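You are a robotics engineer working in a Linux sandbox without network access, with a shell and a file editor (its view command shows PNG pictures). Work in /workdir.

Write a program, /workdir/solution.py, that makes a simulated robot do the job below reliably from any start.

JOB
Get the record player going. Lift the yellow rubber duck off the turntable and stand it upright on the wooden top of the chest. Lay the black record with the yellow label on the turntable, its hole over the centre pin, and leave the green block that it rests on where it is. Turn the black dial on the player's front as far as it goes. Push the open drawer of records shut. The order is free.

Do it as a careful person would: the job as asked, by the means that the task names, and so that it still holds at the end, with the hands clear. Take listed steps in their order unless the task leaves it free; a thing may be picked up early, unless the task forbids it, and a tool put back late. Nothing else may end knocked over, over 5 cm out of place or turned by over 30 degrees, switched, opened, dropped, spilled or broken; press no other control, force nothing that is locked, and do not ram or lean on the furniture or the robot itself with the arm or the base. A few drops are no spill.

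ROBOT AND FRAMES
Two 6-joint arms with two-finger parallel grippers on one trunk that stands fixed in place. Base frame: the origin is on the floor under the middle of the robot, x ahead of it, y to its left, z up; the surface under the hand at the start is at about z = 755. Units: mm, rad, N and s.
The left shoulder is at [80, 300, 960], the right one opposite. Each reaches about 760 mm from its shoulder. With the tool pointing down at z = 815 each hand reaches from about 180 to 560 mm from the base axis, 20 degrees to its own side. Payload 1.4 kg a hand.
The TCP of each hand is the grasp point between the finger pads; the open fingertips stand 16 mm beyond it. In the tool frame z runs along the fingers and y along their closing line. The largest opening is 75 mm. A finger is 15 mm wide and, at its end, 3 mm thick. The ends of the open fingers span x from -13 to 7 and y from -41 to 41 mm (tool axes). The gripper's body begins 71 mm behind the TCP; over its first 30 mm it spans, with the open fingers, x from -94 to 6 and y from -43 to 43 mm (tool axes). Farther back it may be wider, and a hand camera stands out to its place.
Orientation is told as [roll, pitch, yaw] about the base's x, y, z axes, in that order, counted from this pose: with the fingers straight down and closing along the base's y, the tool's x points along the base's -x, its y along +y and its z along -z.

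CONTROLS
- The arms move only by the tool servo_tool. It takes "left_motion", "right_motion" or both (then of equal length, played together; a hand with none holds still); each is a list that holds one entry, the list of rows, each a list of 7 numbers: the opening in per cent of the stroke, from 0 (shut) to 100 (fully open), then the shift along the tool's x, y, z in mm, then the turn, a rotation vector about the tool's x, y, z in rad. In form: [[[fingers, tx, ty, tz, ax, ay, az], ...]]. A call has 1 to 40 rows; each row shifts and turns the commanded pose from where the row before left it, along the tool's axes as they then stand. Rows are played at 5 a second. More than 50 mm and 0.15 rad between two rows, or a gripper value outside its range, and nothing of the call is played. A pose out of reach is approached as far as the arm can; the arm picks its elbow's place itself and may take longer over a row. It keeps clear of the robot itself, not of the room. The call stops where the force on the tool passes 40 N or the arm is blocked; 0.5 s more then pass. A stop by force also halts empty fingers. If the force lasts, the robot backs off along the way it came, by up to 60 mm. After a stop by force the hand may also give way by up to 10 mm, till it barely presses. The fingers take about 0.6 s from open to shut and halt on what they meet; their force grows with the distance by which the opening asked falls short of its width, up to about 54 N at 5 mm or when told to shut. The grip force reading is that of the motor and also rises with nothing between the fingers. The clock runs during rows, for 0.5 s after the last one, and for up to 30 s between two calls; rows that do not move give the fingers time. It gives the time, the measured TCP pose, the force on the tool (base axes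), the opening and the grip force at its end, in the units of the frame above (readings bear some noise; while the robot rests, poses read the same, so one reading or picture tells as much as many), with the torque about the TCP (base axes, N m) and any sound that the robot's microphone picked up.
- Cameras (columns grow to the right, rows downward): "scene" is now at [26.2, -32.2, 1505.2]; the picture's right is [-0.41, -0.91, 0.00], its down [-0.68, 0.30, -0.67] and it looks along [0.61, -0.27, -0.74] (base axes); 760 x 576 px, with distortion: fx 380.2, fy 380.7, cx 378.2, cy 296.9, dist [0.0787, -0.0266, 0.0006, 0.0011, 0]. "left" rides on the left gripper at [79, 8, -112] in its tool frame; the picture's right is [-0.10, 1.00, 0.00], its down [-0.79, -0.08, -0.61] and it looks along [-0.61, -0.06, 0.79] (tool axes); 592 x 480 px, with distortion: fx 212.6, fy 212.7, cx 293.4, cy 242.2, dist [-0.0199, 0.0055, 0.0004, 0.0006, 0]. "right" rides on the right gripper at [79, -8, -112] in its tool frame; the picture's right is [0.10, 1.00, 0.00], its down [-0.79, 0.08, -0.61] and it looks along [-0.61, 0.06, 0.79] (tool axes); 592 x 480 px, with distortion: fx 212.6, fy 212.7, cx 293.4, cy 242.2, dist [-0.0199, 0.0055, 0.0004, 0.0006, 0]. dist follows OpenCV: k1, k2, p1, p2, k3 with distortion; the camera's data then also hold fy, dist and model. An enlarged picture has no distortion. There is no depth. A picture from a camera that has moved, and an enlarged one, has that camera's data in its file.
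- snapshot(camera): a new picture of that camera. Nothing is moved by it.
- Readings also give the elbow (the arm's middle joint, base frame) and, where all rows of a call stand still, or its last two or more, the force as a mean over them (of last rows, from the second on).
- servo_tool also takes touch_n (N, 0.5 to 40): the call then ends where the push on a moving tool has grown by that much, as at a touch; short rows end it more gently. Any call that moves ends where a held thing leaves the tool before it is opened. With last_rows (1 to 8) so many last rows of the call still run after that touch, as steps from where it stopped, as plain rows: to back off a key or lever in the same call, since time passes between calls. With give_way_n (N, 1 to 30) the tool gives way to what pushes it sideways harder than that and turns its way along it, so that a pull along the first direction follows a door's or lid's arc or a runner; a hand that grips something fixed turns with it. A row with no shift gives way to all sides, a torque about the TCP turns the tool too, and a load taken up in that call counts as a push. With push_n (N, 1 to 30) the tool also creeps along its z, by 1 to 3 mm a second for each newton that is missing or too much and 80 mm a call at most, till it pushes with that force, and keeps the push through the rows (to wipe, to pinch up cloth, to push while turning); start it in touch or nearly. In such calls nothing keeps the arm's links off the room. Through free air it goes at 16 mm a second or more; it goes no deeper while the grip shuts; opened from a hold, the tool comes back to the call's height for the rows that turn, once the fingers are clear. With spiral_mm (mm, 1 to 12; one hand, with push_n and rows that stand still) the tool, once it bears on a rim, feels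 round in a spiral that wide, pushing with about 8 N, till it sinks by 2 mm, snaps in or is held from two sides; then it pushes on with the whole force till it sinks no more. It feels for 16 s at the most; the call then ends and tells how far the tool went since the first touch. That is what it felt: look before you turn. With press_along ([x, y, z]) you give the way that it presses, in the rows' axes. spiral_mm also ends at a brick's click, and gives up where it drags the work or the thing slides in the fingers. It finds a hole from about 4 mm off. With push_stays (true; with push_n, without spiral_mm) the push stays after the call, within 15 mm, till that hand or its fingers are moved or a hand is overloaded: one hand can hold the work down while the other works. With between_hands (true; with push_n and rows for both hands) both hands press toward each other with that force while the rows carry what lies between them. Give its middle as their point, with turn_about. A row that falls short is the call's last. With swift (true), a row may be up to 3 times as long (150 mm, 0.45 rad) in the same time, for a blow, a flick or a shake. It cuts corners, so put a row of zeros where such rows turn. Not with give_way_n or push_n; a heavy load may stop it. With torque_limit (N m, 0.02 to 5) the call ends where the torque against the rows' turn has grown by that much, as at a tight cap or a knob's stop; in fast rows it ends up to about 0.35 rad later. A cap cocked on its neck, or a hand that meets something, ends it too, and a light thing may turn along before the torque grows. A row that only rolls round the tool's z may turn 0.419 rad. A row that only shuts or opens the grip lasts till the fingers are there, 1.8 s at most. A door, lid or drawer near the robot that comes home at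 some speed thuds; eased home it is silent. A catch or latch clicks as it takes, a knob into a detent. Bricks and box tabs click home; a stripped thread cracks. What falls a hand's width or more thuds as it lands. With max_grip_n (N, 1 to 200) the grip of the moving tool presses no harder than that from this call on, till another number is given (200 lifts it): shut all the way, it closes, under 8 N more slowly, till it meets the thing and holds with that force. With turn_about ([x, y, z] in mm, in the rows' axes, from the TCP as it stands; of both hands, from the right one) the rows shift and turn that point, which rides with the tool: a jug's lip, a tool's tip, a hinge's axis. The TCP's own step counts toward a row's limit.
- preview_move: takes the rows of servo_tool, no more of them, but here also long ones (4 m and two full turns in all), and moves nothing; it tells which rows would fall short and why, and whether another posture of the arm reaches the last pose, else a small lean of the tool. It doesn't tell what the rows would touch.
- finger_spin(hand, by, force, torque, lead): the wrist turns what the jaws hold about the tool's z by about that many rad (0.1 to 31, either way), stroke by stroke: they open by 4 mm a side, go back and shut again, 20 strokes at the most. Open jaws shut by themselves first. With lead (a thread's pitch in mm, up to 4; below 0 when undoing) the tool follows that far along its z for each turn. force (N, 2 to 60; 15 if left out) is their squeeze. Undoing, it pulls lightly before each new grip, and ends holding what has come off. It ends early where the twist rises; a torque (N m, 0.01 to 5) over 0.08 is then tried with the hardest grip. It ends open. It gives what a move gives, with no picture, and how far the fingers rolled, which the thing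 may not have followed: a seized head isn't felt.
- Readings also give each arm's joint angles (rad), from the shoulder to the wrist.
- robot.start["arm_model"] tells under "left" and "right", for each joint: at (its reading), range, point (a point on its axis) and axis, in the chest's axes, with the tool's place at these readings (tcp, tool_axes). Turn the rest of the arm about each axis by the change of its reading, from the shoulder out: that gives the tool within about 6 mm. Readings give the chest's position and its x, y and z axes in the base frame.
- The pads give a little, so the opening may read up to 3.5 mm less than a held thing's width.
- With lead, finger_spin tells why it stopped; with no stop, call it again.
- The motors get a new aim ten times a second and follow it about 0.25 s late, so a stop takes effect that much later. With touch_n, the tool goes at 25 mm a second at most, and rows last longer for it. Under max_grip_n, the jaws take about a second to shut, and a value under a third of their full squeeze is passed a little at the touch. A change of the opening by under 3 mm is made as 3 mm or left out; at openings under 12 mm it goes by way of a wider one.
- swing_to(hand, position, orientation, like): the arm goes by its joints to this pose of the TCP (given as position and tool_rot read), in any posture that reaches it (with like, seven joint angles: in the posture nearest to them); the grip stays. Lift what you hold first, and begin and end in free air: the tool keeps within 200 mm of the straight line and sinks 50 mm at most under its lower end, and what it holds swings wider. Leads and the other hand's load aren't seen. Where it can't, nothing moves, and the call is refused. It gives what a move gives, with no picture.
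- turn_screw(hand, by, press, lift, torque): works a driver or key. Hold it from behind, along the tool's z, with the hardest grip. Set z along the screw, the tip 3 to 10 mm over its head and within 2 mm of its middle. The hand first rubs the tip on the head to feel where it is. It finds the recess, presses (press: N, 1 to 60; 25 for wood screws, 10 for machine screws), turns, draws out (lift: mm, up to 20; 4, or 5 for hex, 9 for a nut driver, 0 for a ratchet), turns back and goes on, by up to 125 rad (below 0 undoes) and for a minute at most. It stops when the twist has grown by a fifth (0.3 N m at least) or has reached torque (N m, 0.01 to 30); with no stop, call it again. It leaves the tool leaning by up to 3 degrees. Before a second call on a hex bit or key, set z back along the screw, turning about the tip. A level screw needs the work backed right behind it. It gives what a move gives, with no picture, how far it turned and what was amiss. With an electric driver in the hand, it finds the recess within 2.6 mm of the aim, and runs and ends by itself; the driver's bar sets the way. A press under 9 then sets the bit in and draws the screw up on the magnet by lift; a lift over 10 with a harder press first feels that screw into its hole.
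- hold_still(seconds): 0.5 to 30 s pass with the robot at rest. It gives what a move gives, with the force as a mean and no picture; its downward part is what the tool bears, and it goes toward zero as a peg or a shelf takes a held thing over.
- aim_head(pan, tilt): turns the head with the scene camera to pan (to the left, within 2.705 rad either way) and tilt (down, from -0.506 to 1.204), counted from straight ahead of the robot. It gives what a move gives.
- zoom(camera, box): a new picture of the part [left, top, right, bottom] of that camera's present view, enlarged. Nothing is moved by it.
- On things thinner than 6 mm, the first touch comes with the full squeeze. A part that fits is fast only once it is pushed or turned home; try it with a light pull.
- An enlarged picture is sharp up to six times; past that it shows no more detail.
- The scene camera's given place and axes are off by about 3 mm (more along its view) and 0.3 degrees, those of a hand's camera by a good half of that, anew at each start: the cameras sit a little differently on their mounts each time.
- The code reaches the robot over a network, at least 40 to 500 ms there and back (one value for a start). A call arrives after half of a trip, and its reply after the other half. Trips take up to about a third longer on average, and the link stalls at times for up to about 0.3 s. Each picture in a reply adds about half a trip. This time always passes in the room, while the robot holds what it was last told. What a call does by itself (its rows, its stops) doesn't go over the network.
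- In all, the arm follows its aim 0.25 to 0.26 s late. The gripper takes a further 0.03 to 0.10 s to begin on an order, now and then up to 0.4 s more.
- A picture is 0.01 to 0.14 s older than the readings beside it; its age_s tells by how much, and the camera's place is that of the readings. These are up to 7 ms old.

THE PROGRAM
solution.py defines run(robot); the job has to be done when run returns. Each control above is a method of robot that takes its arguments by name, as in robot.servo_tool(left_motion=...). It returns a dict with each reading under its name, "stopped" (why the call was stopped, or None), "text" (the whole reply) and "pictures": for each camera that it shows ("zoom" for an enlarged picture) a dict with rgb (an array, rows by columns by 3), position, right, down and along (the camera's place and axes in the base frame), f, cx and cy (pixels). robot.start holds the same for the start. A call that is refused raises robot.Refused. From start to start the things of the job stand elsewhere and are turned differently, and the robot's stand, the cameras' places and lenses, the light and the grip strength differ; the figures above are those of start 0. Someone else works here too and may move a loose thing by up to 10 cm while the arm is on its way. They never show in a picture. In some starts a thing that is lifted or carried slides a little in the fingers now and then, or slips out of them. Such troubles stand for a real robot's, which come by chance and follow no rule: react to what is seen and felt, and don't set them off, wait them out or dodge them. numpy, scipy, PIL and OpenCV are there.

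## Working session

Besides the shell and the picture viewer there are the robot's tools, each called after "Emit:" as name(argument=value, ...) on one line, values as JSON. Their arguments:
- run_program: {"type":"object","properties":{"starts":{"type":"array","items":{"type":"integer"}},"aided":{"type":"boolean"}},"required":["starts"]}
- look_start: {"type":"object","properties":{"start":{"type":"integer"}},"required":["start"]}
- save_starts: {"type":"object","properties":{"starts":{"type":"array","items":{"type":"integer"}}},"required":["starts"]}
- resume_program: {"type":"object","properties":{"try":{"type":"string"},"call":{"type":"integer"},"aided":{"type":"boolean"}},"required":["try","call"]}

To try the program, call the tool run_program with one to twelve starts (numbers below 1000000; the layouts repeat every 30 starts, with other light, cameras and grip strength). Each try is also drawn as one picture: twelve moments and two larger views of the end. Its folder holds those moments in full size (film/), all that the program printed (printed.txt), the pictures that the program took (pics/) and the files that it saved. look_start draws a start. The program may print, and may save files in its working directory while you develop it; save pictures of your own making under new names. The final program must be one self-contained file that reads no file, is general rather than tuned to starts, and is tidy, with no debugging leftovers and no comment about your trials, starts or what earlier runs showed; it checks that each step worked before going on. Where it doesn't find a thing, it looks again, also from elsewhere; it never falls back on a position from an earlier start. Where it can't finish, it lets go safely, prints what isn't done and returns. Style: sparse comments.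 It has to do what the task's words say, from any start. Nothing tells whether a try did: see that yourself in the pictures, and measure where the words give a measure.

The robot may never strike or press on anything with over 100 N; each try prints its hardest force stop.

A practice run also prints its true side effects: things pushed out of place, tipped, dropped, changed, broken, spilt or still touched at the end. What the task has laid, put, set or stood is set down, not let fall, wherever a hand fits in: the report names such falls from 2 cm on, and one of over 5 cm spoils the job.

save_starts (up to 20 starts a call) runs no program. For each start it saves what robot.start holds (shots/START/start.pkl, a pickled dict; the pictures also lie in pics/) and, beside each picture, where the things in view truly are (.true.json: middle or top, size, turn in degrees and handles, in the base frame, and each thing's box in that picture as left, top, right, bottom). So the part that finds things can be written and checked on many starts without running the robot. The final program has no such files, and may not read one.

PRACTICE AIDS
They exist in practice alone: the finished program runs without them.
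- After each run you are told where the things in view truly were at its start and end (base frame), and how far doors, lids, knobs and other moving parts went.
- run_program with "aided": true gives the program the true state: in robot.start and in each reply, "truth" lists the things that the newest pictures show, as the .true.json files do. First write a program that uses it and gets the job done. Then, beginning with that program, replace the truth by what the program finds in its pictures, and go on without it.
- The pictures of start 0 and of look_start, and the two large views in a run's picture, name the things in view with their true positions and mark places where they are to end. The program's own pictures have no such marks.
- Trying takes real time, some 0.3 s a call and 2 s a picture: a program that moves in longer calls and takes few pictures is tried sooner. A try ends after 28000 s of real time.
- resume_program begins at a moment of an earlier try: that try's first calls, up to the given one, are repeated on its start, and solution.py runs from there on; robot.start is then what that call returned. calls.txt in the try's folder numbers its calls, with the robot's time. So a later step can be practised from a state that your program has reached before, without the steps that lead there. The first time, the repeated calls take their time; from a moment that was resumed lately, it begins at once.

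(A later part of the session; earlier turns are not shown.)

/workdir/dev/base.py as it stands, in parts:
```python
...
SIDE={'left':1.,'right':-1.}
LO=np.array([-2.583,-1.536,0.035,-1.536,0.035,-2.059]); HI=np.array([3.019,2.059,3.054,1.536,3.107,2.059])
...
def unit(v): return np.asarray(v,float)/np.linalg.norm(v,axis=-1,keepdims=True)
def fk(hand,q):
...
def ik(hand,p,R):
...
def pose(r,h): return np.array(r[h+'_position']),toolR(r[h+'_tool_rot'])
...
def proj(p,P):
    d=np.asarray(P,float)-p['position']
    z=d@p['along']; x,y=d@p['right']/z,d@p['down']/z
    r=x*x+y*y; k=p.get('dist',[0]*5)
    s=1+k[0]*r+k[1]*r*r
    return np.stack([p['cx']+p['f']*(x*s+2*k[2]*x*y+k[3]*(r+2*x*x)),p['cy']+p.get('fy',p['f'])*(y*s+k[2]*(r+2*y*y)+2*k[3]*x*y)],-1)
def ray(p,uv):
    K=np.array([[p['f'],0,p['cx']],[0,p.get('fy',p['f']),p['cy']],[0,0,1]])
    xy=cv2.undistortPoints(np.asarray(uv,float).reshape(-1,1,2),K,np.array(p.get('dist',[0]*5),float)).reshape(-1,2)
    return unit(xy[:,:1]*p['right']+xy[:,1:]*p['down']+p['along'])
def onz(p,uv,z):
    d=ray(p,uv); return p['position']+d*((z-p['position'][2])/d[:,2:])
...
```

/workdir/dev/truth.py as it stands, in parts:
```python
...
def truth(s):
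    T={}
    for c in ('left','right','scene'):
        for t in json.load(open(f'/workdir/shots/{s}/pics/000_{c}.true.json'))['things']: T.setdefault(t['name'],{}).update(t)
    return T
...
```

```bash
cd /workdir; python3 - <<'E'
import sys; sys.path.insert(0,'dev')
from base import *
np.set_printoptions(precision=3,suppress=True,linewidth=160)
log,data=pickle.load(open('runs/005_start5/log.pkl','rb'))
ims=[]
for r,z,l in log:
    im=z['rgb'][:,:,::-1].copy(); im=np.clip((im/255.)**0.6*255,0,255).astype(np.uint8)
    p,R=pose(r,'left')
    k=int(np.argmax(np.abs(R.T@unit(z['position']-p))))
    ax=0 if k==1 else 1
    for a in range(-100,101,20):
        for zz in range(-220,21,20):
            v=np.zeros(3); v[ax]=a; v[2]=zz
            c=proj(z,p+R@v); cv2.circle(im,tuple(np.round(c).astype(int)),3 if a==0 or zz==0 else 1,(0,0,255) if a>=0 else (255,0,0),-1)
    ims.append(cv2.resize(im,(660,500)))
cv2.imwrite('dev/t.jpg',np.vstack([np.hstack(ims[0::2]),np.hstack(ims[1::2])]))
qa,qb,qc=[np.array([d[i] for d in data]) for i in range(3)]
for j in range(6):
    d=qb[:,j]-qa[:,j]; e=qc[:,j]-qb[:,j]; print('joint',j)
    for k in range(3):
        sl=slice(40*k,40*k+40)
        out=[]
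        for lo,hi in ((-1,-0.04),(-0.04,-0.015),(-0.015,0),(0,0.015),(0.015,0.04),(0.04,1)):
            m=(d[sl]>lo)&(d[sl]<=hi); out.append('%6.1f±%3.1f'%(1000*e[sl][m].mean(),1000*e[sl][m].std()) if m.any() else '    -     ')
        print('   ',*out)
print([d[7] for d in data if d[7]])
E
```

```text
joint 0
       5.3±4.0    6.1±1.9    1.4±2.4   -2.4±4.2   -3.2±3.2   -3.6±5.2
       7.8±4.2    4.3±3.7    1.0±2.1   -1.7±2.5   -5.3±4.9   -2.2±4.1
       4.5±2.4    1.3±1.0    1.1±3.9   -1.8±1.6   -3.3±5.4   -2.1±0.6
joint 1
       8.9±4.8   10.2±12.5    6.2±6.9   -2.8±6.4  -10.4±5.5  -13.0±9.8
      -0.5±15.5   10.5±7.1    6.0±7.8   -5.0±8.8  -13.2±15.3  -12.0±15.8
       5.1±13.9   10.3±8.9    3.8±4.1   -5.9±4.2   -9.9±13.9  -18.6±1.9
joint 2
      -5.3±11.9    4.6±7.9    2.7±9.0   -0.9±6.7    3.1±9.1  -10.5±8.6
      12.5±11.8   14.8±17.9   -2.0±15.5   -7.6±10.9   -4.4±9.4   -6.4±22.2
       9.7±14.9   -2.6±11.4    3.3±8.8   -1.9±6.7   -3.5±7.5   -4.4±4.4
joint 3
       3.2±3.8    6.4±9.2   -0.2±5.8   -2.1±5.3   -0.0±6.5   -6.3±5.3
      -2.5±5.4    3.0±6.0    5.0±16.4   -0.5±11.5   -1.1±12.1  -12.6±17.6
      -4.2±10.7    8.5±17.3    6.6±15.2   -1.5±21.4    0.3±20.4  -20.9±26.5
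joint 4
       4.7±4.9    5.9±5.1    0.8±3.4   -1.5±4.5   -1.3±5.8   -9.3±2.8
       5.6±3.1    6.7±7.1    1.9±4.6   -4.5±5.4   -8.0±4.2   -9.8±5.2
       3.2±8.6    7.4±8.6    2.7±3.7   -5.7±4.7   -6.6±6.6   -6.1±4.5
joint 5
      11.0±2.2    7.9±3.8    1.2±3.7   -3.1±2.9   -3.3±4.6    0.3±2.9
       2.8±2.0    2.4±5.5    1.6±4.6   -3.0±2.6   -5.4±4.8    3.5±15.9
       3.6±25.3    6.8±4.6   -3.8±12.1    4.6±14.0  -10.9±12.4   -4.7±3.8
[]
```

View /workdir/dev/t.jpg

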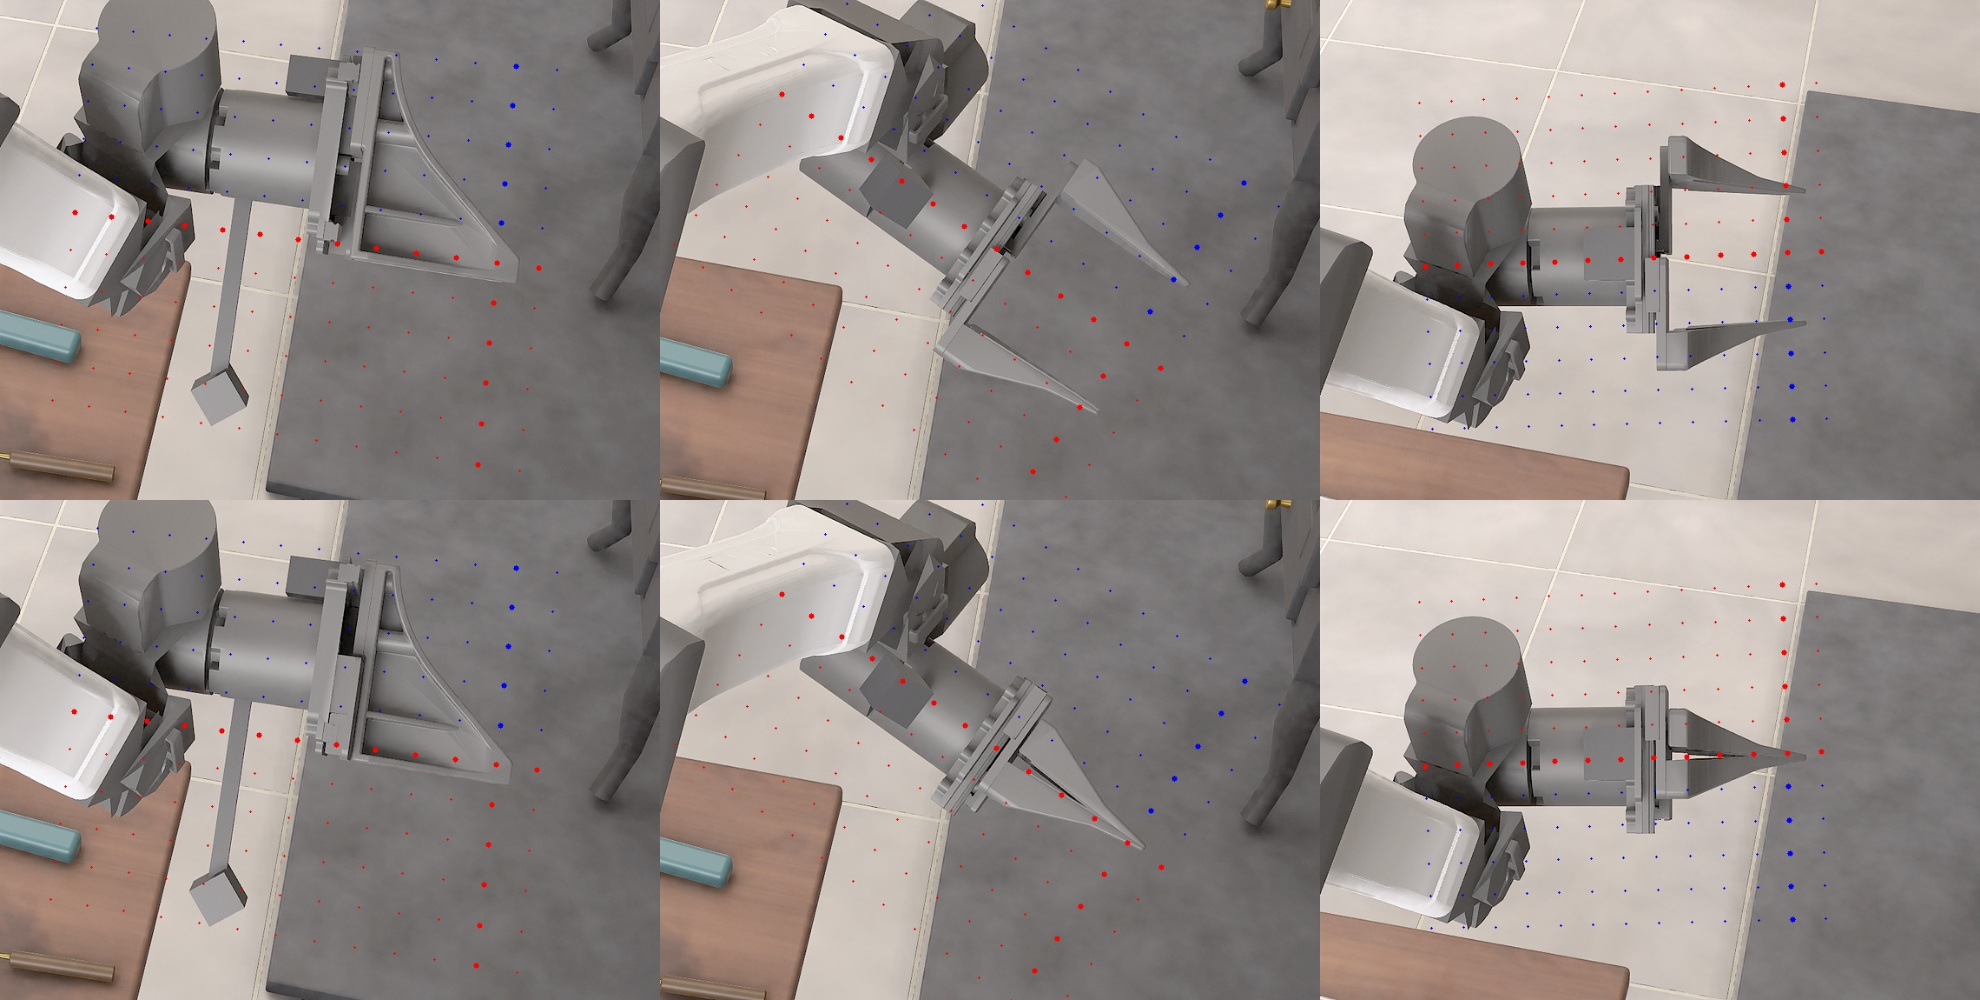

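```bash
cd /workdir; python3 - <<'E'
import sys; sys.path.insert(0,'dev')
from base import *
np.set_printoptions(precision=1,suppress=True,linewidth=200)
log,data=pickle.load(open('runs/005_start5/log.pkl','rb'))
for k in (0,1):
  cs=np.zeros(6); cp=np.zeros(3)
  for d in data[40*k:40*k+22]:
    qa,qb,qc=d[:3]; pa,pb,pc=[fk('left',q)[0] for q in (qa,qb,qc)]
    cs+=qc-qb; cp+=pc-pb
    print(d[3],'dq',np.round(1000*(qb-qa)).astype(int),'e',np.round(1000*(qc-qb)).astype(int),'cum',np.round(1000*cs).astype(int),'dp',pb-pa,'ep',pc-pb,'cum',cp)
  print()
E
```

```text
5 dq [ 14 -26  45   5 -31  32] e [ 4 -5 -3 -3 13  1] cum [ 4 -5 -3 -3 13  1] dp [-14.5  -9.9  -3.1] ep [1.5 0.1 2.9] cum [1.5 0.1 2.9]
5 dq [ 19 -14 -25 -12   1 -47] e [-5  3  5  7 -8 12] cum [-1 -2  2  4  6 12] dp [ 7.2 -7.8 14.4] ep [-2.8  1.  -3.4] cum [-1.2  1.1 -0.5]
2 dq [ -4 -25 -15 -11  -6   8] e [ 2 -4 12 -5  5 -6] cum [ 2 -6 14 -1 11  6] dp [ 5.3 -0.7 15.9] ep [-1.4  0.4 -1.8] cum [-2.7  1.5 -2.3]
2 dq [-34 150 -66  42  95  14] e [  6 -28   3  -5 -10  -5] cum [  8 -33  17  -6   1   1] dp [ 12.3  28.2 -44.7] ep [ 0.1 -4.2 11.1] cum [-2.6 -2.7  8.8]
5 dq [-15 -18  -9   4 -20  -4] e [ 1 18 -8  3  6  5] cum [  9 -15   9  -3   7   7] dp [ 1.7  3.2 10.3] ep [ 1.3  0.2 -5.5] cum [-1.3 -2.5  3.3]
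2 dq [ 11   4   7 -13  -3  16] e [-7 -4 -4 -1  1 -3] cum [  2 -19   5  -4   8   4] dp [ 0.3 -6.1 -3.3] ep [1.8 3.  3.2] cum [0.5 0.5 6.4]
2 dq [ 118 -156  164   81   18    3] e [  0  13 -21   3 -12  -3] cum [  2  -6 -16  -1  -4   1] dp [-68.1 -30.8   9.6] ep [ 3.7 -3.3  1. ] cum [ 4.2 -2.8  7.4]
5 dq [ 29  39  36  26   7 -24] e [  1 -18  15   3   3  11] cum [  3 -24  -1   2  -1  13] dp [-17.5  -3.7 -24.9] ep [-4.2  1.1  2.5] cum [ 0.  -1.7  9.9]
5 dq [  0  13 -26   8   9  14] e [ 2 -3  7 -4  3 -7] cum [  5 -27   5  -2   2   6] dp [ 4.6 -0.7  2.1] ep [-0.7  0.3 -0.6] cum [-0.7 -1.4  9.3]
2 dq [-183   13 -199   -8 -100   13] e [  3  10 -16   8  11  -2] cum [  8 -18 -11   6  13   4] dp [60.4 43.1 52.5] ep [1.8 0.2 0.6] cum [ 1.1 -1.2  9.9]
5 dq [ -5  32  26  13 -44   1] e [ 0 -6 -2 -3 -3  2] cum [  9 -24 -13   3  10   6] dp [ -8.5  -3.9 -21.1] ep [ 0.9 -0.8  3.1] cum [ 2.1 -2.  13.1]
5 dq [ 20 -12  36 -26 -13  19] e [-6 12 -2  5  1 -3] cum [  2 -11 -15   9  11   3] dp [ -4.2 -10.9  -4.4] ep [ 0.1  2.9 -4.5] cum [2.1 0.9 8.6]
5 dq [  37  135   53 -163   57 -116] e [  1 -13   2  -4 -12  13] cum [  3 -24 -14   5   0  16] dp [ 22.8  -5.9 -65.3] ep [ 0.4 -2.9  5.2] cum [ 2.5 -2.  13.8]
5 dq [ 13  12  26 -15  34  -6] e [-1  0 -1 -1  0 -3] cum [  2 -24 -15   4   0  13] dp [ -4.    1.2 -11.8] ep [0.5 0.3 0.1] cum [ 3.  -1.7 13.9]
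2 dq [ 31  -9 -15   5  21   3] e [ 1 11 11 -1 -2 -3] cum [  3 -13  -4   3  -2  10] dp [  0.9 -11.1   7.8] ep [-3.3  0.5 -7.5] cum [-0.3 -1.2  6.4]
5 dq [-142 -239   -1  129  -27   -3] e [ 7  7 -2 -9  8 -2] cum [10 -6 -6 -6  6  8] dp [-18.2  60.2  91.3] ep [ 2.7 -1.8 -1.5] cum [ 2.5 -3.   4.9]
5 dq [ 17 -26 -14  12 -45   8] e [-4  3  7  7  6 -3] cum [ 5 -4  1  0 12  5] dp [ -2.8 -14.8  13.8] ep [-2.5  3.3 -3.8] cum [-0.   0.3  1.1]
5 dq [  2  -2   4  14 -15  28] e [-2 -8 -2 -7 -4 -3] cum [  3 -12  -1  -7   8   2] dp [-4.9 -4.1 -1.4] ep [1.7 0.2 4.4] cum [1.7 0.5 5.5]
2 dq [125 183  54 -31 121  52] e [  4 -19 -14  24  -9   0] cum [  7 -31 -14  17  -1   2] dp [-11.1 -31.3 -85.2] ep [-2.2 -2.7 10.4] cum [-0.5 -2.3 15.9]
2 dq [ -3 -15 -28   5 -11 -21] e [ -1  15  14 -10   7  14] cum [  6 -16   0   7   6  15] dp [ 6.4 -1.5 13.6] ep [-1.3  1.5 -9.7] cum [-1.7 -0.7  6.2]
5 dq [-21   5   7  26   0  21] e [  9  -3  -7  -5   0 -10] cum [ 15 -19  -7   2   6   5] dp [-6.6  9.3 -4.5] ep [ 2.6 -3.8  3.3] cum [ 0.8 -4.5  9.5]
2 dq [  42 -208   32  -71  -16   17] e [-10  14 -11   6   0   0] cum [  5  -6 -18   8   7   5] dp [  2.1 -21.5  73.8] ep [ 2.5  3.4 -2.2] cum [ 3.3 -1.1  7.4]

5 dq [ -4 -28 -17  55  21 -16] e [  2   0  35 -36 -11   9] cum [  2   0  35 -36 -11   9] dp [-3.6  7.  14.1] ep [ 0.3 -3.1 -7.8] cum [ 0.3 -3.1 -7.8]
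2 dq [-27 -20   0   1 -15 -26] e [ 1  1 -4 15 10 -1] cum [  2   1  31 -21  -1   7] dp [ 2.3 16.7 12.4] ep [ 0.2  0.9 -2.1] cum [ 0.5 -2.2 -9.9]
5 dq [ 105   28   64  -48 -207  -17] e [ -7 -32   1   5   3  -1] cum [ -4 -31  32 -16   2   6] dp [-53.2 -86.1 -32.5] ep [-1.6  5.5 18.9] cum [-1.1  3.4  9. ]
2 dq [-21 -20 -13  15 -23 -29] e [  7  17  27 -21   2  -2] cum [  3 -14  59 -36   4   4] dp [ 0.2 12.5 15.2] ep [  1.2  -5.2 -18.8] cum [ 0.1 -1.8 -9.9]
5 dq [ 15 -19  11  -6   6 -25] e [-10   5  -9  10 -12   0] cum [ -7  -9  50 -27  -8   4] dp [-6.  -7.2  7.4] ep [ 1.7  5.  -0.8] cum [  1.8   3.2 -10.7]
5 dq [ 42 159  43  73 -34  67] e [  2 -40  14  -9   6 -11] cum [ -5 -49  64 -36  -2  -7] dp [ -17.6  -28.9 -127.9] ep [-1.   0.1 20.4] cum [0.8 3.3 9.7]
5 dq [ -3 -13   1   8  -5  -9] e [  3  21 -20   6   2   9] cum [ -2 -28  44 -30   0   2] dp [-1.   2.   6.2] ep [ 1.2 -2.4 -5.6] cum [2.  0.8 4.2]
2 dq [ 25 -22  21   4 -16  -6] e [-5 19  9 -4  2 -1] cum [ -7  -9  54 -33   2   1] dp [-14.1 -13.6   5.8] ep [  1.9   2.7 -15.5] cum [  4.    3.6 -11.4]
5 dq [-2  8 -8  1 -6  6] e [  2  -8 -22  17  -1  -4] cum [ -5 -18  31 -17   1  -3] dp [ 0.7  0.5 -1.9] ep [-0.6 -1.4 11.8] cum [3.3 2.2 0.4]
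2 dq [ 13  -5   7  -7   6 -21] e [-2  3  2  0 -6  7] cum [ -6 -15  33 -17  -5   5] dp [-3.8 -6.3 -0.2] ep [-0.4  0.6 -1.7] cum [ 2.9  2.7 -1.3]
2 dq [-29  -4   0  34  12 -31] e [  6   6   7 -15  -5   3] cum [ -1  -9  40 -32 -11   7] dp [ 8.7 18.7 -4.5] ep [-1.8 -3.8 -4. ] cum [ 1.1 -1.1 -5.3]
5 dq [ 41  -8 -18  29  -1  -7] e [-8  4 11 -3  5 -5] cum [ -8  -5  51 -35  -6   2] dp [-16.4 -21.7   7.4] ep [ 3.   4.8 -6.7] cum [  4.1   3.6 -11.9]
5 dq [-16 -19   2 -13 -15  16] e [  9   9 -20  24   9 -11] cum [  1   4  31 -11   4  -9] dp [ 4.3  7.5 14.7] ep [-2.3 -4.3 -2.3] cum [  1.9  -0.7 -14.2]
5 dq [ -8  15  27 -22 -12  19] e [  0 -17 -11   6  -3   0] cum [  1 -13  19  -5   1  -9] dp [  1.    3.3 -15.4] ep [-0.3 -0.2 14.3] cum [ 1.6 -0.8  0.1]
5 dq [ -36  -17   34 -171  188  -33] e [ 3 12  8 -7 -7 12] cum [  4   0  27 -12  -7   3] dp [52.7 30.2 14.5] ep [-1.6 -2.7 -9.4] cum [-0.  -3.5 -9.3]
5 dq [-16 -10 -20 -12 -20   7] e [-2  7  6  3 11 -7] cum [ 1  6 32 -9  4 -4] dp [ 4.7  6.9 18.2] ep [ 1.9  2.5 -8.2] cum [  1.9  -1.  -17.4]
5 dq [ 16 -10  -4 -12  11   2] e [ -9  -1  -8   3 -14   0] cum [-7  5 24 -6 -9 -4] dp [-3. -9. 10.] ep [1.3 4.1 4.3] cum [  3.2   3.1 -13.1]
2 dq [ 42 -27  18 -22  23  -8] e [  0   6 -13  12  -2   1] cum [ -8  11  11   6 -11  -3] dp [-12.5 -22.8  12.9] ep [ 0.2 -0.1 -0.2] cum [  3.4   3.  -13.3]
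5 dq [  1  22  -6 -59 -15   4] e [  1 -27  16  -6  13  -2] cum [ -7 -16  28   1   2  -5] dp [ 3.5 -4.5  0.1] ep [-1.   1.6 11.4] cum [ 2.4  4.6 -1.9]
5 dq [-117   66   -7  166    0  149] e [ 10  -9  -5 -14  -5  -4] cum [  3 -25  22 -13  -3  -9] dp [ 27.1  71.7 -65.7] ep [-1.8 -7.  10.5] cum [ 0.6 -2.3  8.6]
5 dq [ -6  42  -7 -23  -3  22] e [-2  0 -5  4 -1  0] cum [  1 -25  17  -9  -4  -8] dp [  5.2   1.9 -19.8] ep [0.6 1.1 1.7] cum [ 1.2 -1.2 10.3]
2 dq [-19  39 -18  19  11  -3] e [  1  15 -20  11  -4   3] cum [  2 -10  -3   2  -8  -5] dp [  6.9  12.9 -22.2] ep [ 0.4 -1.2 -3. ] cum [ 1.6 -2.4  7.3]
```

```bash
cd /workdir; python3 - <<'E'
import sys; sys.path.insert(0,'dev')
from base import *
from scipy.optimize import least_squares
np.set_printoptions(precision=1,suppress=True,linewidth=200)
log,data=pickle.load(open('runs/005_start5/log.pkl','rb'))
Q0=([0.2,0.4,1.4,0.9,1.57,0],[0.3,1.0,0.7,0.2,1.2,1.0],[0.2,0.5,1.7,0.5,0.25,0.3])
for k in range(3):
  D=data[40*k:40*k+40]
  def sim(x):
    p,R,_=fk('left',D[0][0]+x[:6]); F=[];S=[];prev=D[0][0]+x[:6]
    for d in D:
        pa,Ra,_=fk('left',d[0]); pb,Rb,_=fk('left',d[1])
        p=p+R@Ra.T@(pb-pa); R=R@Ra.T@Rb
        c=ik('left',p,R)[0]; F.append(d[2]-c); S.append(np.where(np.abs(d[2]-d[0])>0.008,np.sign(d[2]-d[0]),0))
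    return np.array(F),np.array(S)
  def res(x):
    F,S=sim(x); return ((F+S*x[6:12])[S!=0])
  o=least_squares(res,np.zeros(12)); F,S=sim(o.x)
  print('c0-q0',1000*o.x[:6],'c0-target',1000*(D[0][0]+o.x[:6]-Q0[k]),'d',1000*o.x[6:])
  for j in range(6): print(j,'pos',np.round(1000*F[S[:,j]>0,j]).astype(int),'neg',np.round(1000*F[S[:,j]<0,j]).astype(int))
E
```

```text
c0-q0 [  3.1 -15.3 -10.4 -20.4  -6.4  32.8] c0-target [ -1.9   1.7 -10.4 -18.4 -12.4  25.8] d [  2.6  13.7 -12.3 -22.3  -3.2 -17.7]
0 pos [ 0 -4 -2 -2 -3 -5 -6 -5 -2 -4 -3 -3 -3  3 -2] neg [  4   5   5   2   4   8   6   3   3   6   4 -18]
1 pos [-21 -15 -18   1  -6 -16 -17 -21  -4 -18 -20 -17 -11 -13 -26] neg [10 14 11  6 13 17  8 11 20 19  3]
2 pos [ 8  1 21 -5 -6 13 15 10 -9 -7  1 15 36] neg [  13   36   25   29   -6   21    8   23   18    3   25   16   17 -465]
3 pos [ 7 17 18 26 20 28 17  7  7 12 25 13  9  5] neg [  23   11   32   18   16   31   36   28   28   17   28   25   11   11    9 -781]
4 pos [ 9  7 11  7  8  5  9 -1  0  2  6] neg [  20   15   21   19   20   14   19   16   10   10   19   14   12   16 -246]
5 pos [-32 -32 -29 -30 -31 -35 -34 -30 -30 -32 -30 -35 -33 -31 -31 -29 -30 814] neg [-21 -19 -19 -22 -24 -21 -24 -23 -23]
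c0-q0 [ -35.3  -78.2  142.8  -45.3 -273.   -55.7] c0-target [ -80.3  -85.2   49.8  -69.3 -277.     3.3] d [  2.    1.7 -22.1  -1.4 153.9  18.4]
0 pos [  33   25   25   25   24   27   15   19   44   48 -162 -147] neg [  43   43   32   34   36   34   32   27   26   28   24 -154 -178]
1 pos [ 104  121   46   43   39   -7  -43  143 -238 -219] neg [  74   40  129  174  153  190   -7  169  191 -383 -372 -332]
2 pos [-100 -218 -156 -196 -224 -262 -242 -222 -299    9   69 -264  775  543  525  544] neg [-208 -245 -253 -201 -237  -97  -96  -81  104   -3 -283 -316  816  720]
3 pos [   4   -8  -44  -44  -29  -59  -36  -23  -41  -50  -70  -78 -111   50   79    7   -3  234  264] neg [  41  -35   35   37   58  102  110  -41  -64 -109  -62  -40  -49   11]
4 pos [ 265  249  254  235 -620 -596 -628] neg [ 273  279  235  241  236  264  221  231  284  236 -570]
5 pos [ 173  189  132  135  127 -587 -401] neg [  61   93   86   81  189  200  197  117  113  133   80   69  181 -415 -413 -581]
c0-q0 [ -7.3  -0.  -13.3  25.1   5.2 -13.2] c0-target [-25.3 -76.  -20.3  -3.9  95.2   0.8] d [ 3.4  9.6  3.2 -1.8  7.7  0.1]
0 pos [-5 -6 -5 -2 -5 -3 -4 -2 -1  0] neg [2 4 7 5 4 3 3 3 0 1 6]
1 pos [ -8 -12 -14 -11  -7 -10] neg [12 12 10 14 13  7  4  6  8  8  5]
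2 pos [ -5  -5   0  -4 -10   0   2 -10  -5 -10   5] neg [ -6   4  19   1  10  -6 -16  13   3]
3 pos [ 11  12  13   2 -31  -4  34  12  -8  17 -39  -1] neg [ 11  -2  -3  -6  -2 -28 -10   2  26  -2  -5  -7]
4 pos [ -7  -8  -5  -8  -8 -10 -12  -6] neg [ 8  8  4 11  5  8  5 12 11  4  7]
5 pos [-10   2  -4   2  -5  -5 -14 -22  -4  -5   2  19] neg [-10 -13 -10   2   0 -18  14  -7  -2  23   1   2 -15  -1  -5]
```

```bash
cd /workdir; cat >> dev/truth.py <<'E'
LAY={('music chest top','top'):(230.3,55.5,0),('record player','centre'):(40,-1.5,42.3),('valse record','centre'):(339.6,-62.3,61),('tone arm pivot','centre'):(155,83,99),('record player dial','centre'):(145,-148,40),('records drawer','handles'):(13,-252,-124),('turntable','top'):(0,-1.5,84)}
def fit_frame(T,skip=()):
    A=[];B=[]
    for (n,k),v in LAY.items():
        if k in T.get(n,{}) and n not in skip and (n!='records drawer' or T[n]['now']==70): A.append(np.array(v)+[0,1.5,0]); B.append(np.ravel(T[n][k]))
    A=np.array(A);B=np.array(B); a=A-A.mean(0); b=B-B.mean(0)
    th=np.arctan2((a[:,0]*b[:,1]-a[:,1]*b[:,0]).sum(),(a[:,:2]*b[:,:2]).sum())
    R=np.array([[np.cos(th),-np.sin(th),0],[np.sin(th),np.cos(th),0],[0,0,1]])
    return B.mean(0)-R@A.mean(0),R
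def loadpic(f):
    import cv2
    p=json.load(open(f[:-4]+'.json')); p={k:(np.array(v) if isinstance(v,list) else v) for k,v in p.items()}
    p['rgb']=cv2.imread(f)[:,:,::-1].copy(); return p
E
python3 - <<'E'
import sys; sys.path.insert(0,'dev')
from truth import *; from base import *
np.set_printoptions(precision=1,suppress=True,linewidth=200)
acc={}
for s in ss:
    T=truth(s); o,R=fit_frame(T)
    for n,t in T.items():
        for k in ('centre','top','pivot','handles'):
            if k in t and 'tango' not in n and 'duck' not in n and 'snuf' not in n and 'java' not in n: acc.setdefault((n,k),[]).append((np.ravel(t[k])-o)@R)
for k,v in acc.items(): print(k,np.mean(v,0),np.std(v,0).max().round(1))
o,R=fit_frame(truth(10)); s=760/660
def f(fn,uv,z): print(np.round((onz(loadpic(fn),np.array(uv,float)*s,o[2]+z)-o)@R,1).tolist())
def fv(fn,uv,v):
    p=loadpic(fn); d=ray(p,np.array(uv,float)*s)@R; c=(p['position']-o)@R; print(np.round(c+d*((v-c[1])/d[:,1:2]),1).tolist())
a='runs/003_start10/pics/00%d_zoom.png'
print('deck'); f(a%1,[[164,128],[504,137],[535,363],[124,349]],72)
print('dots'); f(a%4,[[239,644-528],[443,650-528],[549,787-528],[437,932-528],[208,925-528],[117,773-528]],84)
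print('mat'); f(a%4,[[106,790-528],[560,790-528],[340,622-528],[330,961-528],[98,790-528],[568,790-528]],84)
print('grille'); fv(a%1,[[136,368],[379,377],[378,405],[141,396]],-135)
print('chest'); f(a%1,[[100,80],[7,445]],0); 
print('label'); f(a%3,[[1556-1320,240],[1753-1320,275],[1630-1320,181],[1680-1320,334],[1611-1320,250],[1697-1320,265],[1461-1320,220],[1600-1320,112]],62)
print('drawer'); fv(a%5,[[753-660,892-528],[1220-660,910-528],[1200-660,965-528],[775-660,946-528],[937-660,908-528],[1032-660,913-528],[1031-660,923-528]],-226)
E
```

```text
('music chest top', 'top') [230.2  57.2   0.2] 0.3
('valse record', 'centre') [339.8 -61.   61. ] 0.3
('turntable', 'top') [-0.1 -0.  84. ] 0.2
('record player dial', 'centre') [ 144.6 -146.2   40. ] 0.2
('record player dial', 'pivot') [ 144.5 -135.6   40. ] 0.3
('record player dial', 'handles') [ 144.6 -153.5   40. ] 0.3
('records drawer', 'centre') [  13.8  -59.2 -128.3] 0.4
('records drawer', 'handles') [  13.2 -250.6 -124.2] 0.3
('block of soap', 'centre') [339.8 -61.   30. ] 0.3
('cards drawer', 'centre') [ 446.     9.5 -128.3] 0.4
('cards drawer', 'handles') [ 445.5 -181.9 -124.2] 0.4
('tone arm', 'centre') [155.4  30.1 114.5] 0.4
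('tone arm', 'pivot') [155.1  84.5 104. ] 0.3
('tone arm', 'handles') [154.9 -18.2 125.9] 0.3
('tone arm pivot', 'centre') [155.1  84.5  99. ] 0.3
('tone arm pivot', 'pivot') [155.1  84.5  90. ] 0.3
('tone arm pivot', 'handles') [155.1  84.5 104. ] 0.3
('record player', 'centre') [40.1 -0.2 42.4] 0.4
('maps drawer', 'centre') [ 446.     9.6 -280.3] 0.4
('maps drawer', 'handles') [ 445.4 -181.9 -276.2] 0.5
('turntable', 'centre') [-0.1 -0.  78.7] 0.4
('turntable', 'pivot') [-0.1 -0.  80. ] 0.2
('record player cord', 'centre') [182.4 208.7  17. ] 0.5
('record player plug', 'centre') [230.9 273.4 100. ] 0.4
('gavotte record', 'centre') [ -80.8 -108.7 -164.1] 0.0
deck
[[-118.8, 120.2, 72.0], [197.6, 120.5, 72.0], [199.4, -129.7, 72.0], [-119.0, -129.2, 72.0]]
dots
[[-45.6, 75.8, 84.0], [46.1, 75.6, 84.0], [92.0, -4.3, 84.0], [46.0, -83.0, 84.0], [-45.6, -83.1, 84.0], [-91.4, -3.6, 84.0]]
mat
[[-94.9, -13.3, 84.0], [96.7, -5.8, 84.0], [-0.9, 91.7, 84.0], [4.0, -99.0, 84.0], [-98.3, -13.5, 84.0], [100.0, -5.7, 84.0]]
grille
[[-110.9, -135.0, 54.6], [80.4, -135.0, 53.3], [82.0, -135.0, 11.8], [-111.8, -135.0, 13.2]]
chest
[[-214.1, 268.0, 0.0], [-215.8, -176.8, 0.0]]
label
[[295.9, -57.6, 62.0], [381.6, -74.1, 62.0], [336.9, -21.1, 62.0], [341.6, -107.9, 62.0], [320.1, -62.4, 62.0], [357.5, -69.4, 62.0], [253.9, -47.6, 62.0], [330.9, 22.0, 62.0]]
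drawer
[[-197.6, -226.0, -57.7], [226.0, -226.0, -58.7], [230.6, -226.0, -191.6], [-200.5, -226.0, -185.1], [-30.4, -226.0, -77.5], [57.4, -226.0, -80.6], [57.2, -226.0, -103.4]]
```

```bash
cd /workdir; cat > dev/geo.py <<'E'
from base import *
def grip_points(hand,w):
    P=[]
    for s in (1,-1):
        for z,x0,t in ((12,-7,3),(-8,-22,5),(-28,-43,9),(-45,-63,17),(-62,-88,25)):
            for x in np.linspace(x0,5,2+int(-x0/25)):
                P.append((x,s*(w/2+t/2),z,t/2+0.5,0 if z>-30 else 1))
        for x in (-89,-66,-43,-20,1):
            for z in (-76,-87): P.append((x,s*37,z,6,1))
    for z in (-105,-125,-145,-166): P.append((-OFF,0,z,30,2))
    P.append((-86,0,-105,14,2))
    P.append((79,8*SIDE[hand],-121,17,3))
    for x in (-5,12,30,48,62): P.append((x,8*SIDE[hand],-131,8,3))
    return np.array(P)
def body(hand,q,w):
    p,R,(S,E,P,W,x0)=fk(hand,q); G=grip_points(hand,w)
    A=p[...,None,:]+np.einsum('...ij,kj->...ki',R,G[:,:3])
    extra=[(W-38*x0,33),(W-62*x0,33),((W+P)/2,36),(P,40)]+[(P+(E-P)*t,38) for t in (.2,.4,.6)]
    return np.concatenate([A]+[e[0][...,None,:] for e in extra],-2),np.r_[G[:,3],[e[1] for e in extra]],np.r_[G[:,4],[4]*len(extra)]
def sd_box(X,lo,hi):
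    d=np.maximum(np.array(lo)-X,X-np.array(hi)); return np.linalg.norm(np.maximum(d,0),axis=-1)+np.minimum(d.max(-1),0)
def sd_cyl(X,c,r,z0,z1):
    d=np.stack([np.hypot(X[...,0]-c[0],X[...,1]-c[1])-r,np.maximum(z0-X[...,2],X[...,2]-z1)],-1)
    return np.linalg.norm(np.maximum(d,0),axis=-1)+np.minimum(d.max(-1),0)
def room(Xb,o,Rp):
    X=(Xb-o)@Rp
    return dict(chest=sd_box(X,(-212,-172,-500),(672,270,0)),player=sd_box(X,(-130,-135,0),(210,135,72)),tt=sd_cyl(X,(0,0),99,70,84),
      arm=np.minimum(sd_box(X,(145,-45,104),(180,110,130)),sd_cyl(X,(155,85),16,70,118)),wall=285-X[...,1],plate=sd_box(Xb,(-80,-420,850),(150,420,893)))
def frame_from(az,pitch,roll):
    az,pitch,roll=np.broadcast_arrays(az,pitch,roll)
    z=np.stack([np.cos(az)*np.cos(pitch),np.sin(az)*np.cos(pitch),-np.sin(pitch)],-1)
    y0=np.stack([-np.sin(az),np.cos(az),0*az],-1); x0=np.cross(y0,z)
    x=np.cos(roll)[...,None]*x0+np.sin(roll)[...,None]*y0
    return np.stack([x,np.cross(z,x),z],-1)
E
cat > dev/s1.py <<'E'
from truth import *; from geo import *
np.set_printoptions(precision=2,suppress=True,linewidth=200)
D=np.radians
for s in ss:
    T=truth(s); o,Rp=fit_frame(T); d=T['rubber duck']; a=D(d['yaw']); e=np.array([np.cos(a),np.sin(a),0])
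    head=np.array(d['centre'])+e*12+[0,0,17]
    out=[]
    for h in ('right','left'):
        b=np.arctan2(head[1]-300*SIDE[h],head[0]-60)
        A,P,Ro=[x.ravel() for x in np.meshgrid(D(np.arange(-50,51,5)),D(np.arange(0,81,3)),D(np.arange(-40,41,10)))]
        R=frame_from(b+A,P,Ro); q,m=ik(h,head-3*R[...,2],R)
        ok=(m>3)&(np.minimum(q-LO,HI-q).min(-1)>0.05)
        if not ok.any(): out.append(h+' none'); continue
        X,r,g=body(h,q[ok],70); c=np.min(list(room(X,o,Rp).values()),0)-r; c=c[:,g>0].min(-1)
        i=np.argmax(np.minimum(c,25)-3*np.abs(Ro[ok])+P[ok])
        out.append('%s clr %3.0f az %3.0f p %2.0f roll %3.0f'%(h,c[i],*np.degrees([A[ok][i],P[ok][i],Ro[ok][i]])))
    print(s,out)
E
cd dev; python3 s1.py
```

```text
0 ['right clr  18 az -10 p 15 roll  40', 'left none']
1 ['right clr  28 az -25 p 24 roll   0', 'left clr  -5 az -10 p  0 roll  40']
2 ['right clr  91 az -25 p 72 roll   0', 'left none']
3 ['right clr  35 az -10 p 27 roll   0', 'left clr  45 az -15 p 24 roll   0']
4 ['right clr  43 az -15 p 33 roll   0', 'left clr  62 az -10 p 27 roll   0']
5 ['right clr  46 az -15 p 45 roll   0', 'left none']
6 ['right clr  28 az -10 p 24 roll   0', 'left clr  63 az  -5 p 27 roll   0']
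7 ['right clr  37 az -20 p 33 roll   0', 'left clr  27 az  -5 p 18 roll  10']
8 ['right clr  41 az -15 p 36 roll   0', 'left clr  25 az  -5 p 18 roll  10']
9 ['right none', 'left none']
10 ['right clr  76 az -15 p 45 roll   0', 'left clr  89 az -40 p 69 roll   0']
11 ['right clr  28 az -30 p 36 roll   0', 'left clr  27 az -15 p 24 roll   0']
12 ['right clr  27 az -10 p 21 roll  30', 'left none']
13 ['right clr  26 az -15 p 18 roll  40', 'left none']
14 ['right clr  26 az -15 p 30 roll   0', 'left none']
15 ['right clr  88 az -30 p 66 roll   0', 'left none']
16 ['right clr  27 az -25 p 33 roll   0', 'left none']
17 ['right clr  29 az -15 p 18 roll  40', 'left clr  19 az -15 p  9 roll  40']
18 ['right clr  91 az -40 p 75 roll   0', 'left none']
20 ['right clr  51 az -10 p 36 roll   0', 'left clr  26 az   0 p  6 roll  20']
21 ['right clr  85 az -30 p 60 roll   0', 'left none']
22 ['right clr  30 az -15 p 33 roll   0', 'left none']
23 ['right clr  43 az -20 p 36 roll   0', 'left clr  16 az   0 p  9 roll  40']
24 ['right clr  59 az  -5 p 36 roll   0', 'left none']
25 ['right clr  26 az -15 p 36 roll   0', 'left clr   6 az  -5 p  9 roll  40']
26 ['right clr  59 az -10 p 36 roll   0', 'left clr  43 az -10 p 15 roll   0']
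27 ['right clr  83 az -25 p 54 roll   0', 'left none']
28 ['right clr  30 az -15 p 24 roll  20', 'left none']
29 ['right clr  91 az -50 p 78 roll   0', 'left none']
```

```bash
cd /workdir/dev; cat > s2.py <<'E'
from truth import *; from geo import *
np.set_printoptions(precision=2,suppress=True,linewidth=200)
D=np.radians
for s in ss:
    T=truth(s); o,Rp=fit_frame(T); rec=np.array(T['valse record']['centre']); yaw=np.arctan2(Rp[1,0],Rp[0,0])
    h='right'; print(s)
    for cam in (-1,1):
        A,P,B,Ro=[x.ravel() for x in np.meshgrid(D(np.arange(0,360,3)),D(np.arange(0,13,1.)),D(np.arange(-60,61,15)),D([0]))]
        R=frame_from(yaw+A,P,cam*np.pi/2+Ro)
        tcp=rec-76*(np.cos(B)[:,None]*R[...,2]+np.sin(B)[:,None]*R[...,0]); tcp[:,2]=rec[2]
        q,m=ik(h,tcp,R); mar=np.minimum(q-LO,HI-q).min(-1)
        ok=(m>3)&(mar>0.06)
        line='   cam %d '%cam
        if ok.any():
            X,r,g=body(h,q[ok],35); c=np.min(list(room(X,o,Rp).values()),0)-r; c=c.min(-1)
            i=np.argmax(np.minimum(c,20)-np.degrees(P[ok])*1.0-4*np.abs(B[ok])+30*np.minimum(mar[ok],.2))
            line+='pick clr %3.0f az %3.0f p %2.0f off %3.0f q %s'%(c[i],*np.degrees([A[ok][i],P[ok][i],B[ok][i]]),q[ok][i]); b=B[ok][i]
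            A,P=[x.ravel() for x in np.meshgrid(D(np.arange(0,360,3)),D(np.arange(0,13,1.)))]
            R=frame_from(yaw+A,P,cam*np.pi/2)
            cen=o+[0,0,86]+np.outer(87*np.sin(P),[0,0,1]); tcp=cen-76*(np.cos(b)*R[...,2]+np.sin(b)*R[...,0]); tcp[:,2]=np.maximum(tcp[:,2],o[2]+90)
            q,m=ik(h,tcp,R); mar=np.minimum(q-LO,HI-q).min(-1); ok=(m>5)&(mar>0.06)
            if ok.any():
                X,r,g=body(h,q[ok],12); c=np.min(list(room(X,o,Rp).values()),0)-r; c=c[:,g>0].min(-1)
                i=np.argmax(np.minimum(c,8)-np.degrees(P[ok])*2.0)
                line+=' | put clr %3.0f az %3.0f p %2.0f m %3.0f'%(c[i],*np.degrees([A[ok][i],P[ok][i]]),m[ok][i])
            print(line)
E
python3 s2.py | paste -s | sed 's/\t\([0-9]\)/\n\1/g' | sed 's/\t   cam 1/\n     cam 1/'
```

```text
0	   cam -1 pick clr  26 az  84 p  3 off   0 q [ 0.56  1.08  2.03 -1.3   2.92 -1.34] | put clr   9 az 120 p  9 m  12
     cam 1 pick clr  20 az 177 p  2 off   0 q [-0.54  1.11  2.   -1.37  0.2   1.4 ] | put clr  10 az  99 p  9 m  10
1	   cam -1 pick clr  30 az  99 p  4 off   0 q [ 0.77  1.    2.28 -1.35  2.94 -1.21] | put clr   9 az 120 p  9 m  10
     cam 1 pick clr  20 az 189 p  2 off   0 q [-0.49  1.06  2.21 -1.43  0.13  1.3 ] | put clr   9 az 102 p  9 m  18
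2	   cam -1 pick clr   5 az  69 p  0 off -15 q [-0.05  1.13  2.23  1.35  2.93  1.57] | put clr   9 az  87 p  7 m 121
     cam 1 pick clr  20 az 150 p  6 off  60 q [-2.04  0.83  2.15  0.58  0.11 -0.42] | put clr   6 az  93 p 10 m 284
3	   cam -1 pick clr  29 az  96 p  2 off   0 q [ 0.79  1.05  2.14 -1.38  2.99 -1.34] | put clr   9 az 126 p  9 m  13
     cam 1 pick clr  21 az 189 p  3 off   0 q [-0.41  1.02  2.18 -1.34  0.18  1.28] | put clr   9 az 105 p  9 m  10
4	   cam -1 pick clr  30 az  93 p  3 off   0 q [ 0.73  1.04  2.19 -1.33  2.98 -1.25] | put clr   9 az 120 p  9 m  13
     cam 1 pick clr  20 az 186 p  2 off   0 q [-0.49  1.08  2.16 -1.42  0.14  1.33] | put clr  10 az  99 p  9 m   9
5	   cam -1 pick clr  21 az  75 p  3 off   0 q [-0.04  1.11  1.86  1.39  2.99  1.22] | put clr   7 az  90 p  6 m  21
     cam 1 pick clr  24 az  75 p  0 off   0 q [ 0.02  1.17  2.16  1.39  2.94 -1.57] | put clr   2 az  96 p  5 m 139
6	   cam -1 pick clr  30 az  93 p  3 off   0 q [ 0.74  1.03  2.23 -1.37  2.97 -1.26] | put clr   9 az 117 p  9 m  11
     cam 1 pick clr  21 az 183 p  3 off   0 q [-0.51  1.03  2.24 -1.38  0.17  1.26] | put clr   2 az  96 p  5 m   8
7	   cam -1 pick clr  29 az  96 p  2 off   0 q [ 0.76  1.01  2.25 -1.43  3.01 -1.3 ] | put clr   9 az 120 p  9 m  16
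     cam 1 pick clr  21 az 186 p  3 off   0 q [-0.52  0.99  2.3  -1.41  0.18  1.27] | put clr   9 az 102 p  9 m  23
8	   cam -1 pick clr  31 az  93 p  4 off   0 q [ 0.71  1.01  2.3  -1.38  2.94 -1.21] | put clr   7 az 114 p  8 m  15
     cam 1 pick clr  20 az 183 p  2 off   0 q [-0.56  1.06  2.21 -1.4   0.12  1.27] | put clr   6 az  93 p  6 m  10
9	   cam -1 pick clr  26 az  84 p  3 off   0 q [ 0.62  1.01  2.22 -1.34  2.97 -1.26] | put clr   6 az 108 p  6 m   9
     cam 1 pick clr  21 az 174 p  3 off   0 q [-0.61  1.02  2.24 -1.4   0.18  1.29] | put clr   7 az  90 p  6 m  16
10	   cam -1 pick clr  20 az 144 p  2 off   0 q [-0.32  1.06  2.08 -1.39  0.2  -1.75] | put clr   7 az  90 p  6 m  81
     cam 1 pick clr  20 az 135 p  2 off   0 q [-0.35  1.14  1.84 -1.3   0.32  1.47] | put clr   7 az  90 p  6 m 143
11	   cam -1 pick clr  26 az 105 p  3 off   0 q [1.04 1.11 1.71 1.39 3.03 1.08] | put clr   9 az 117 p  9 m   7
     cam 1 pick clr  20 az 102 p  3 off -15 q [ 1.05  1.07  1.95  1.38  2.97 -1.88] | put clr   8 az 111 p  9 m  45
12	   cam -1 pick clr  28 az  87 p  2 off   0 q [ 0.67  1.02  2.2  -1.41  2.99 -1.34] | put clr   7 az 114 p  8 m  14
     cam 1 pick clr  20 az 180 p  2 off   0 q [-0.56  1.02  2.2  -1.41  0.15  1.34] | put clr   6 az  93 p  6 m  10
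13	   cam -1 pick clr  29 az  87 p  3 off   0 q [ 0.63  1.02  2.21 -1.34  2.97 -1.26] | put clr   9 az 111 p  8 m   6
     cam 1 pick clr  20 az 180 p  2 off   0 q [-0.6   1.05  2.17 -1.39  0.13  1.31] | put clr   6 az  93 p  6 m  14
14	   cam -1 pick clr  31 az  90 p  4 off   0 q [ 0.64  0.93  2.43 -1.32  2.99 -1.1 ] | put clr   6 az 102 p  6 m   8
     cam 1 pick clr  27 az  75 p  2 off   0 q [ 0.64  1.1   1.9   1.44  3.01 -1.84] | put clr   6 az  93 p  6 m  53
15	   cam -1 pick clr   9 az  66 p  0 off -15 q [-0.15  1.15  2.18  1.39  2.98  1.57] | put clr   9 az  87 p  7 m 130
     cam 1 pick clr  23 az 141 p  4 off  60 q [-2.08  0.86  2.55 -1.04  0.1   0.77] | put clr   6 az  93 p 10 m 281
16	   cam -1 pick clr  31 az  96 p  4 off   0 q [ 0.62  0.96  2.42 -1.4   2.97 -1.17] | put clr   2 az 111 p  5 m  16
     cam 1 pick clr  29 az  81 p  2 off   0 q [ 0.62  1.09  1.89  1.38  3.04 -1.91] | put clr   2 az  96 p  5 m  37
17	   cam -1 pick clr  26 az  87 p  1 off   0 q [ 0.67  1.13  1.98 -1.42  2.99 -1.45] | put clr   9 az 126 p  9 m  13
     cam 1 pick clr  20 az 183 p  2 off   0 q [-0.45  1.09  2.04 -1.39  0.2   1.4 ] | put clr   9 az 105 p  9 m  12
18	   cam -1 pick clr   8 az  72 p  0 off  15 q [-0.06  1.17  2.25  1.3   3.    1.57] | put clr   6 az  96 p  6 m 173
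     cam 1 pick clr  22 az 147 p 10 off  60 q [-2.16  0.88  2.06  0.8   0.21 -0.61] | put clr   6 az  96 p 10 m 324
20	   cam -1 pick clr  26 az  84 p  3 off   0 q [ 0.56  0.99  2.22 -1.34  2.96 -1.28] | put clr   6 az 108 p  6 m   5
     cam 1 pick clr  21 az 174 p  3 off   0 q [-0.66  0.99  2.23 -1.36  0.19  1.3 ] | put clr   7 az  90 p  6 m  13
21	   cam -1 pick clr  14 az  51 p  6 off -45 q [-0.28  0.98  2.04  1.33  2.84  1.23] | put clr   9 az  75 p 10 m  18
     cam 1 pick clr  19 az  63 p  1 off -15 q [-0.14  1.07  2.21  1.35  2.92 -1.65] | put clr   9 az  93 p  7 m 177
22	   cam -1 pick clr  30 az  96 p  3 off   0 q [ 0.71  1.    2.26 -1.38  2.97 -1.27] | put clr   9 az 120 p  9 m  16
     cam 1 pick clr  21 az 186 p  3 off   0 q [-0.55  1.    2.25 -1.34  0.16  1.24] | put clr   9 az 102 p  9 m  23
23	   cam -1 pick clr  30 az  93 p  3 off   0 q [ 0.71  1.02  2.32 -1.43  2.99 -1.23] | put clr   2 az 111 p  5 m   9
     cam 1 pick clr  20 az 183 p  2 off   0 q [-0.61  1.04  2.27 -1.41  0.11  1.24] | put clr   2 az  93 p  5 m  18
24	   cam -1 pick clr  23 az  81 p  2 off   0 q [ 0.42  1.02  2.27 -1.39  3.03 -1.25] | put clr   6 az 102 p  6 m  11
     cam 1 pick clr  20 az 174 p  2 off   0 q [-0.89  1.02  2.27 -1.4   0.11  1.25] | put clr   7 az  90 p  6 m  43
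25	   cam -1 pick clr  28 az  87 p  2 off   0 q [ 0.71  0.99  2.27 -1.41  3.01 -1.3 ] | put clr   6 az 108 p  6 m   5
     cam 1 pick clr  21 az 177 p  3 off   0 q [-0.57  0.97  2.32 -1.4   0.17  1.27] | put clr   6 az  93 p  6 m  25
26	   cam -1 pick clr  30 az  87 p  4 off   0 q [ 0.59  0.98  2.39 -1.4   2.96 -1.18] | put clr   6 az 102 p  6 m  12
     cam 1 pick clr  20 az 174 p  2 off   0 q [-0.76  1.03  2.32 -1.46  0.11  1.26] | put clr   7 az  90 p  6 m  44
27	   cam -1 pick clr  13 az  51 p  5 off -45 q [-0.33  1.02  2.02  1.31  2.9   1.21] | put clr   9 az  75 p 10 m  32
     cam 1 pick clr  21 az  54 p  3 off   0 q [-0.19  1.06  2.15  1.34  2.82 -1.73] | put clr   7 az  90 p  6 m 186
28	   cam -1 pick clr  30 az  96 p  3 off   0 q [ 0.76  1.02  2.26 -1.38  2.98 -1.24] | put clr   9 az 117 p  9 m   8
     cam 1 pick clr  21 az 186 p  3 off   0 q [-0.52  1.02  2.26 -1.37  0.16  1.23] | put clr   9 az 102 p  9 m  27
29	   cam -1 pick clr  14 az 150 p  0 off   0 q [-2.23  1.17  2.25  1.29  0.17  1.57] | put clr   7 az  90 p  6 m 128
     cam 1 pick clr  21 az 141 p  3 off  45 q [-2.13  0.97  2.48 -1.34  0.1   1.03] | put clr  -3 az  81 p  4 m 223
```

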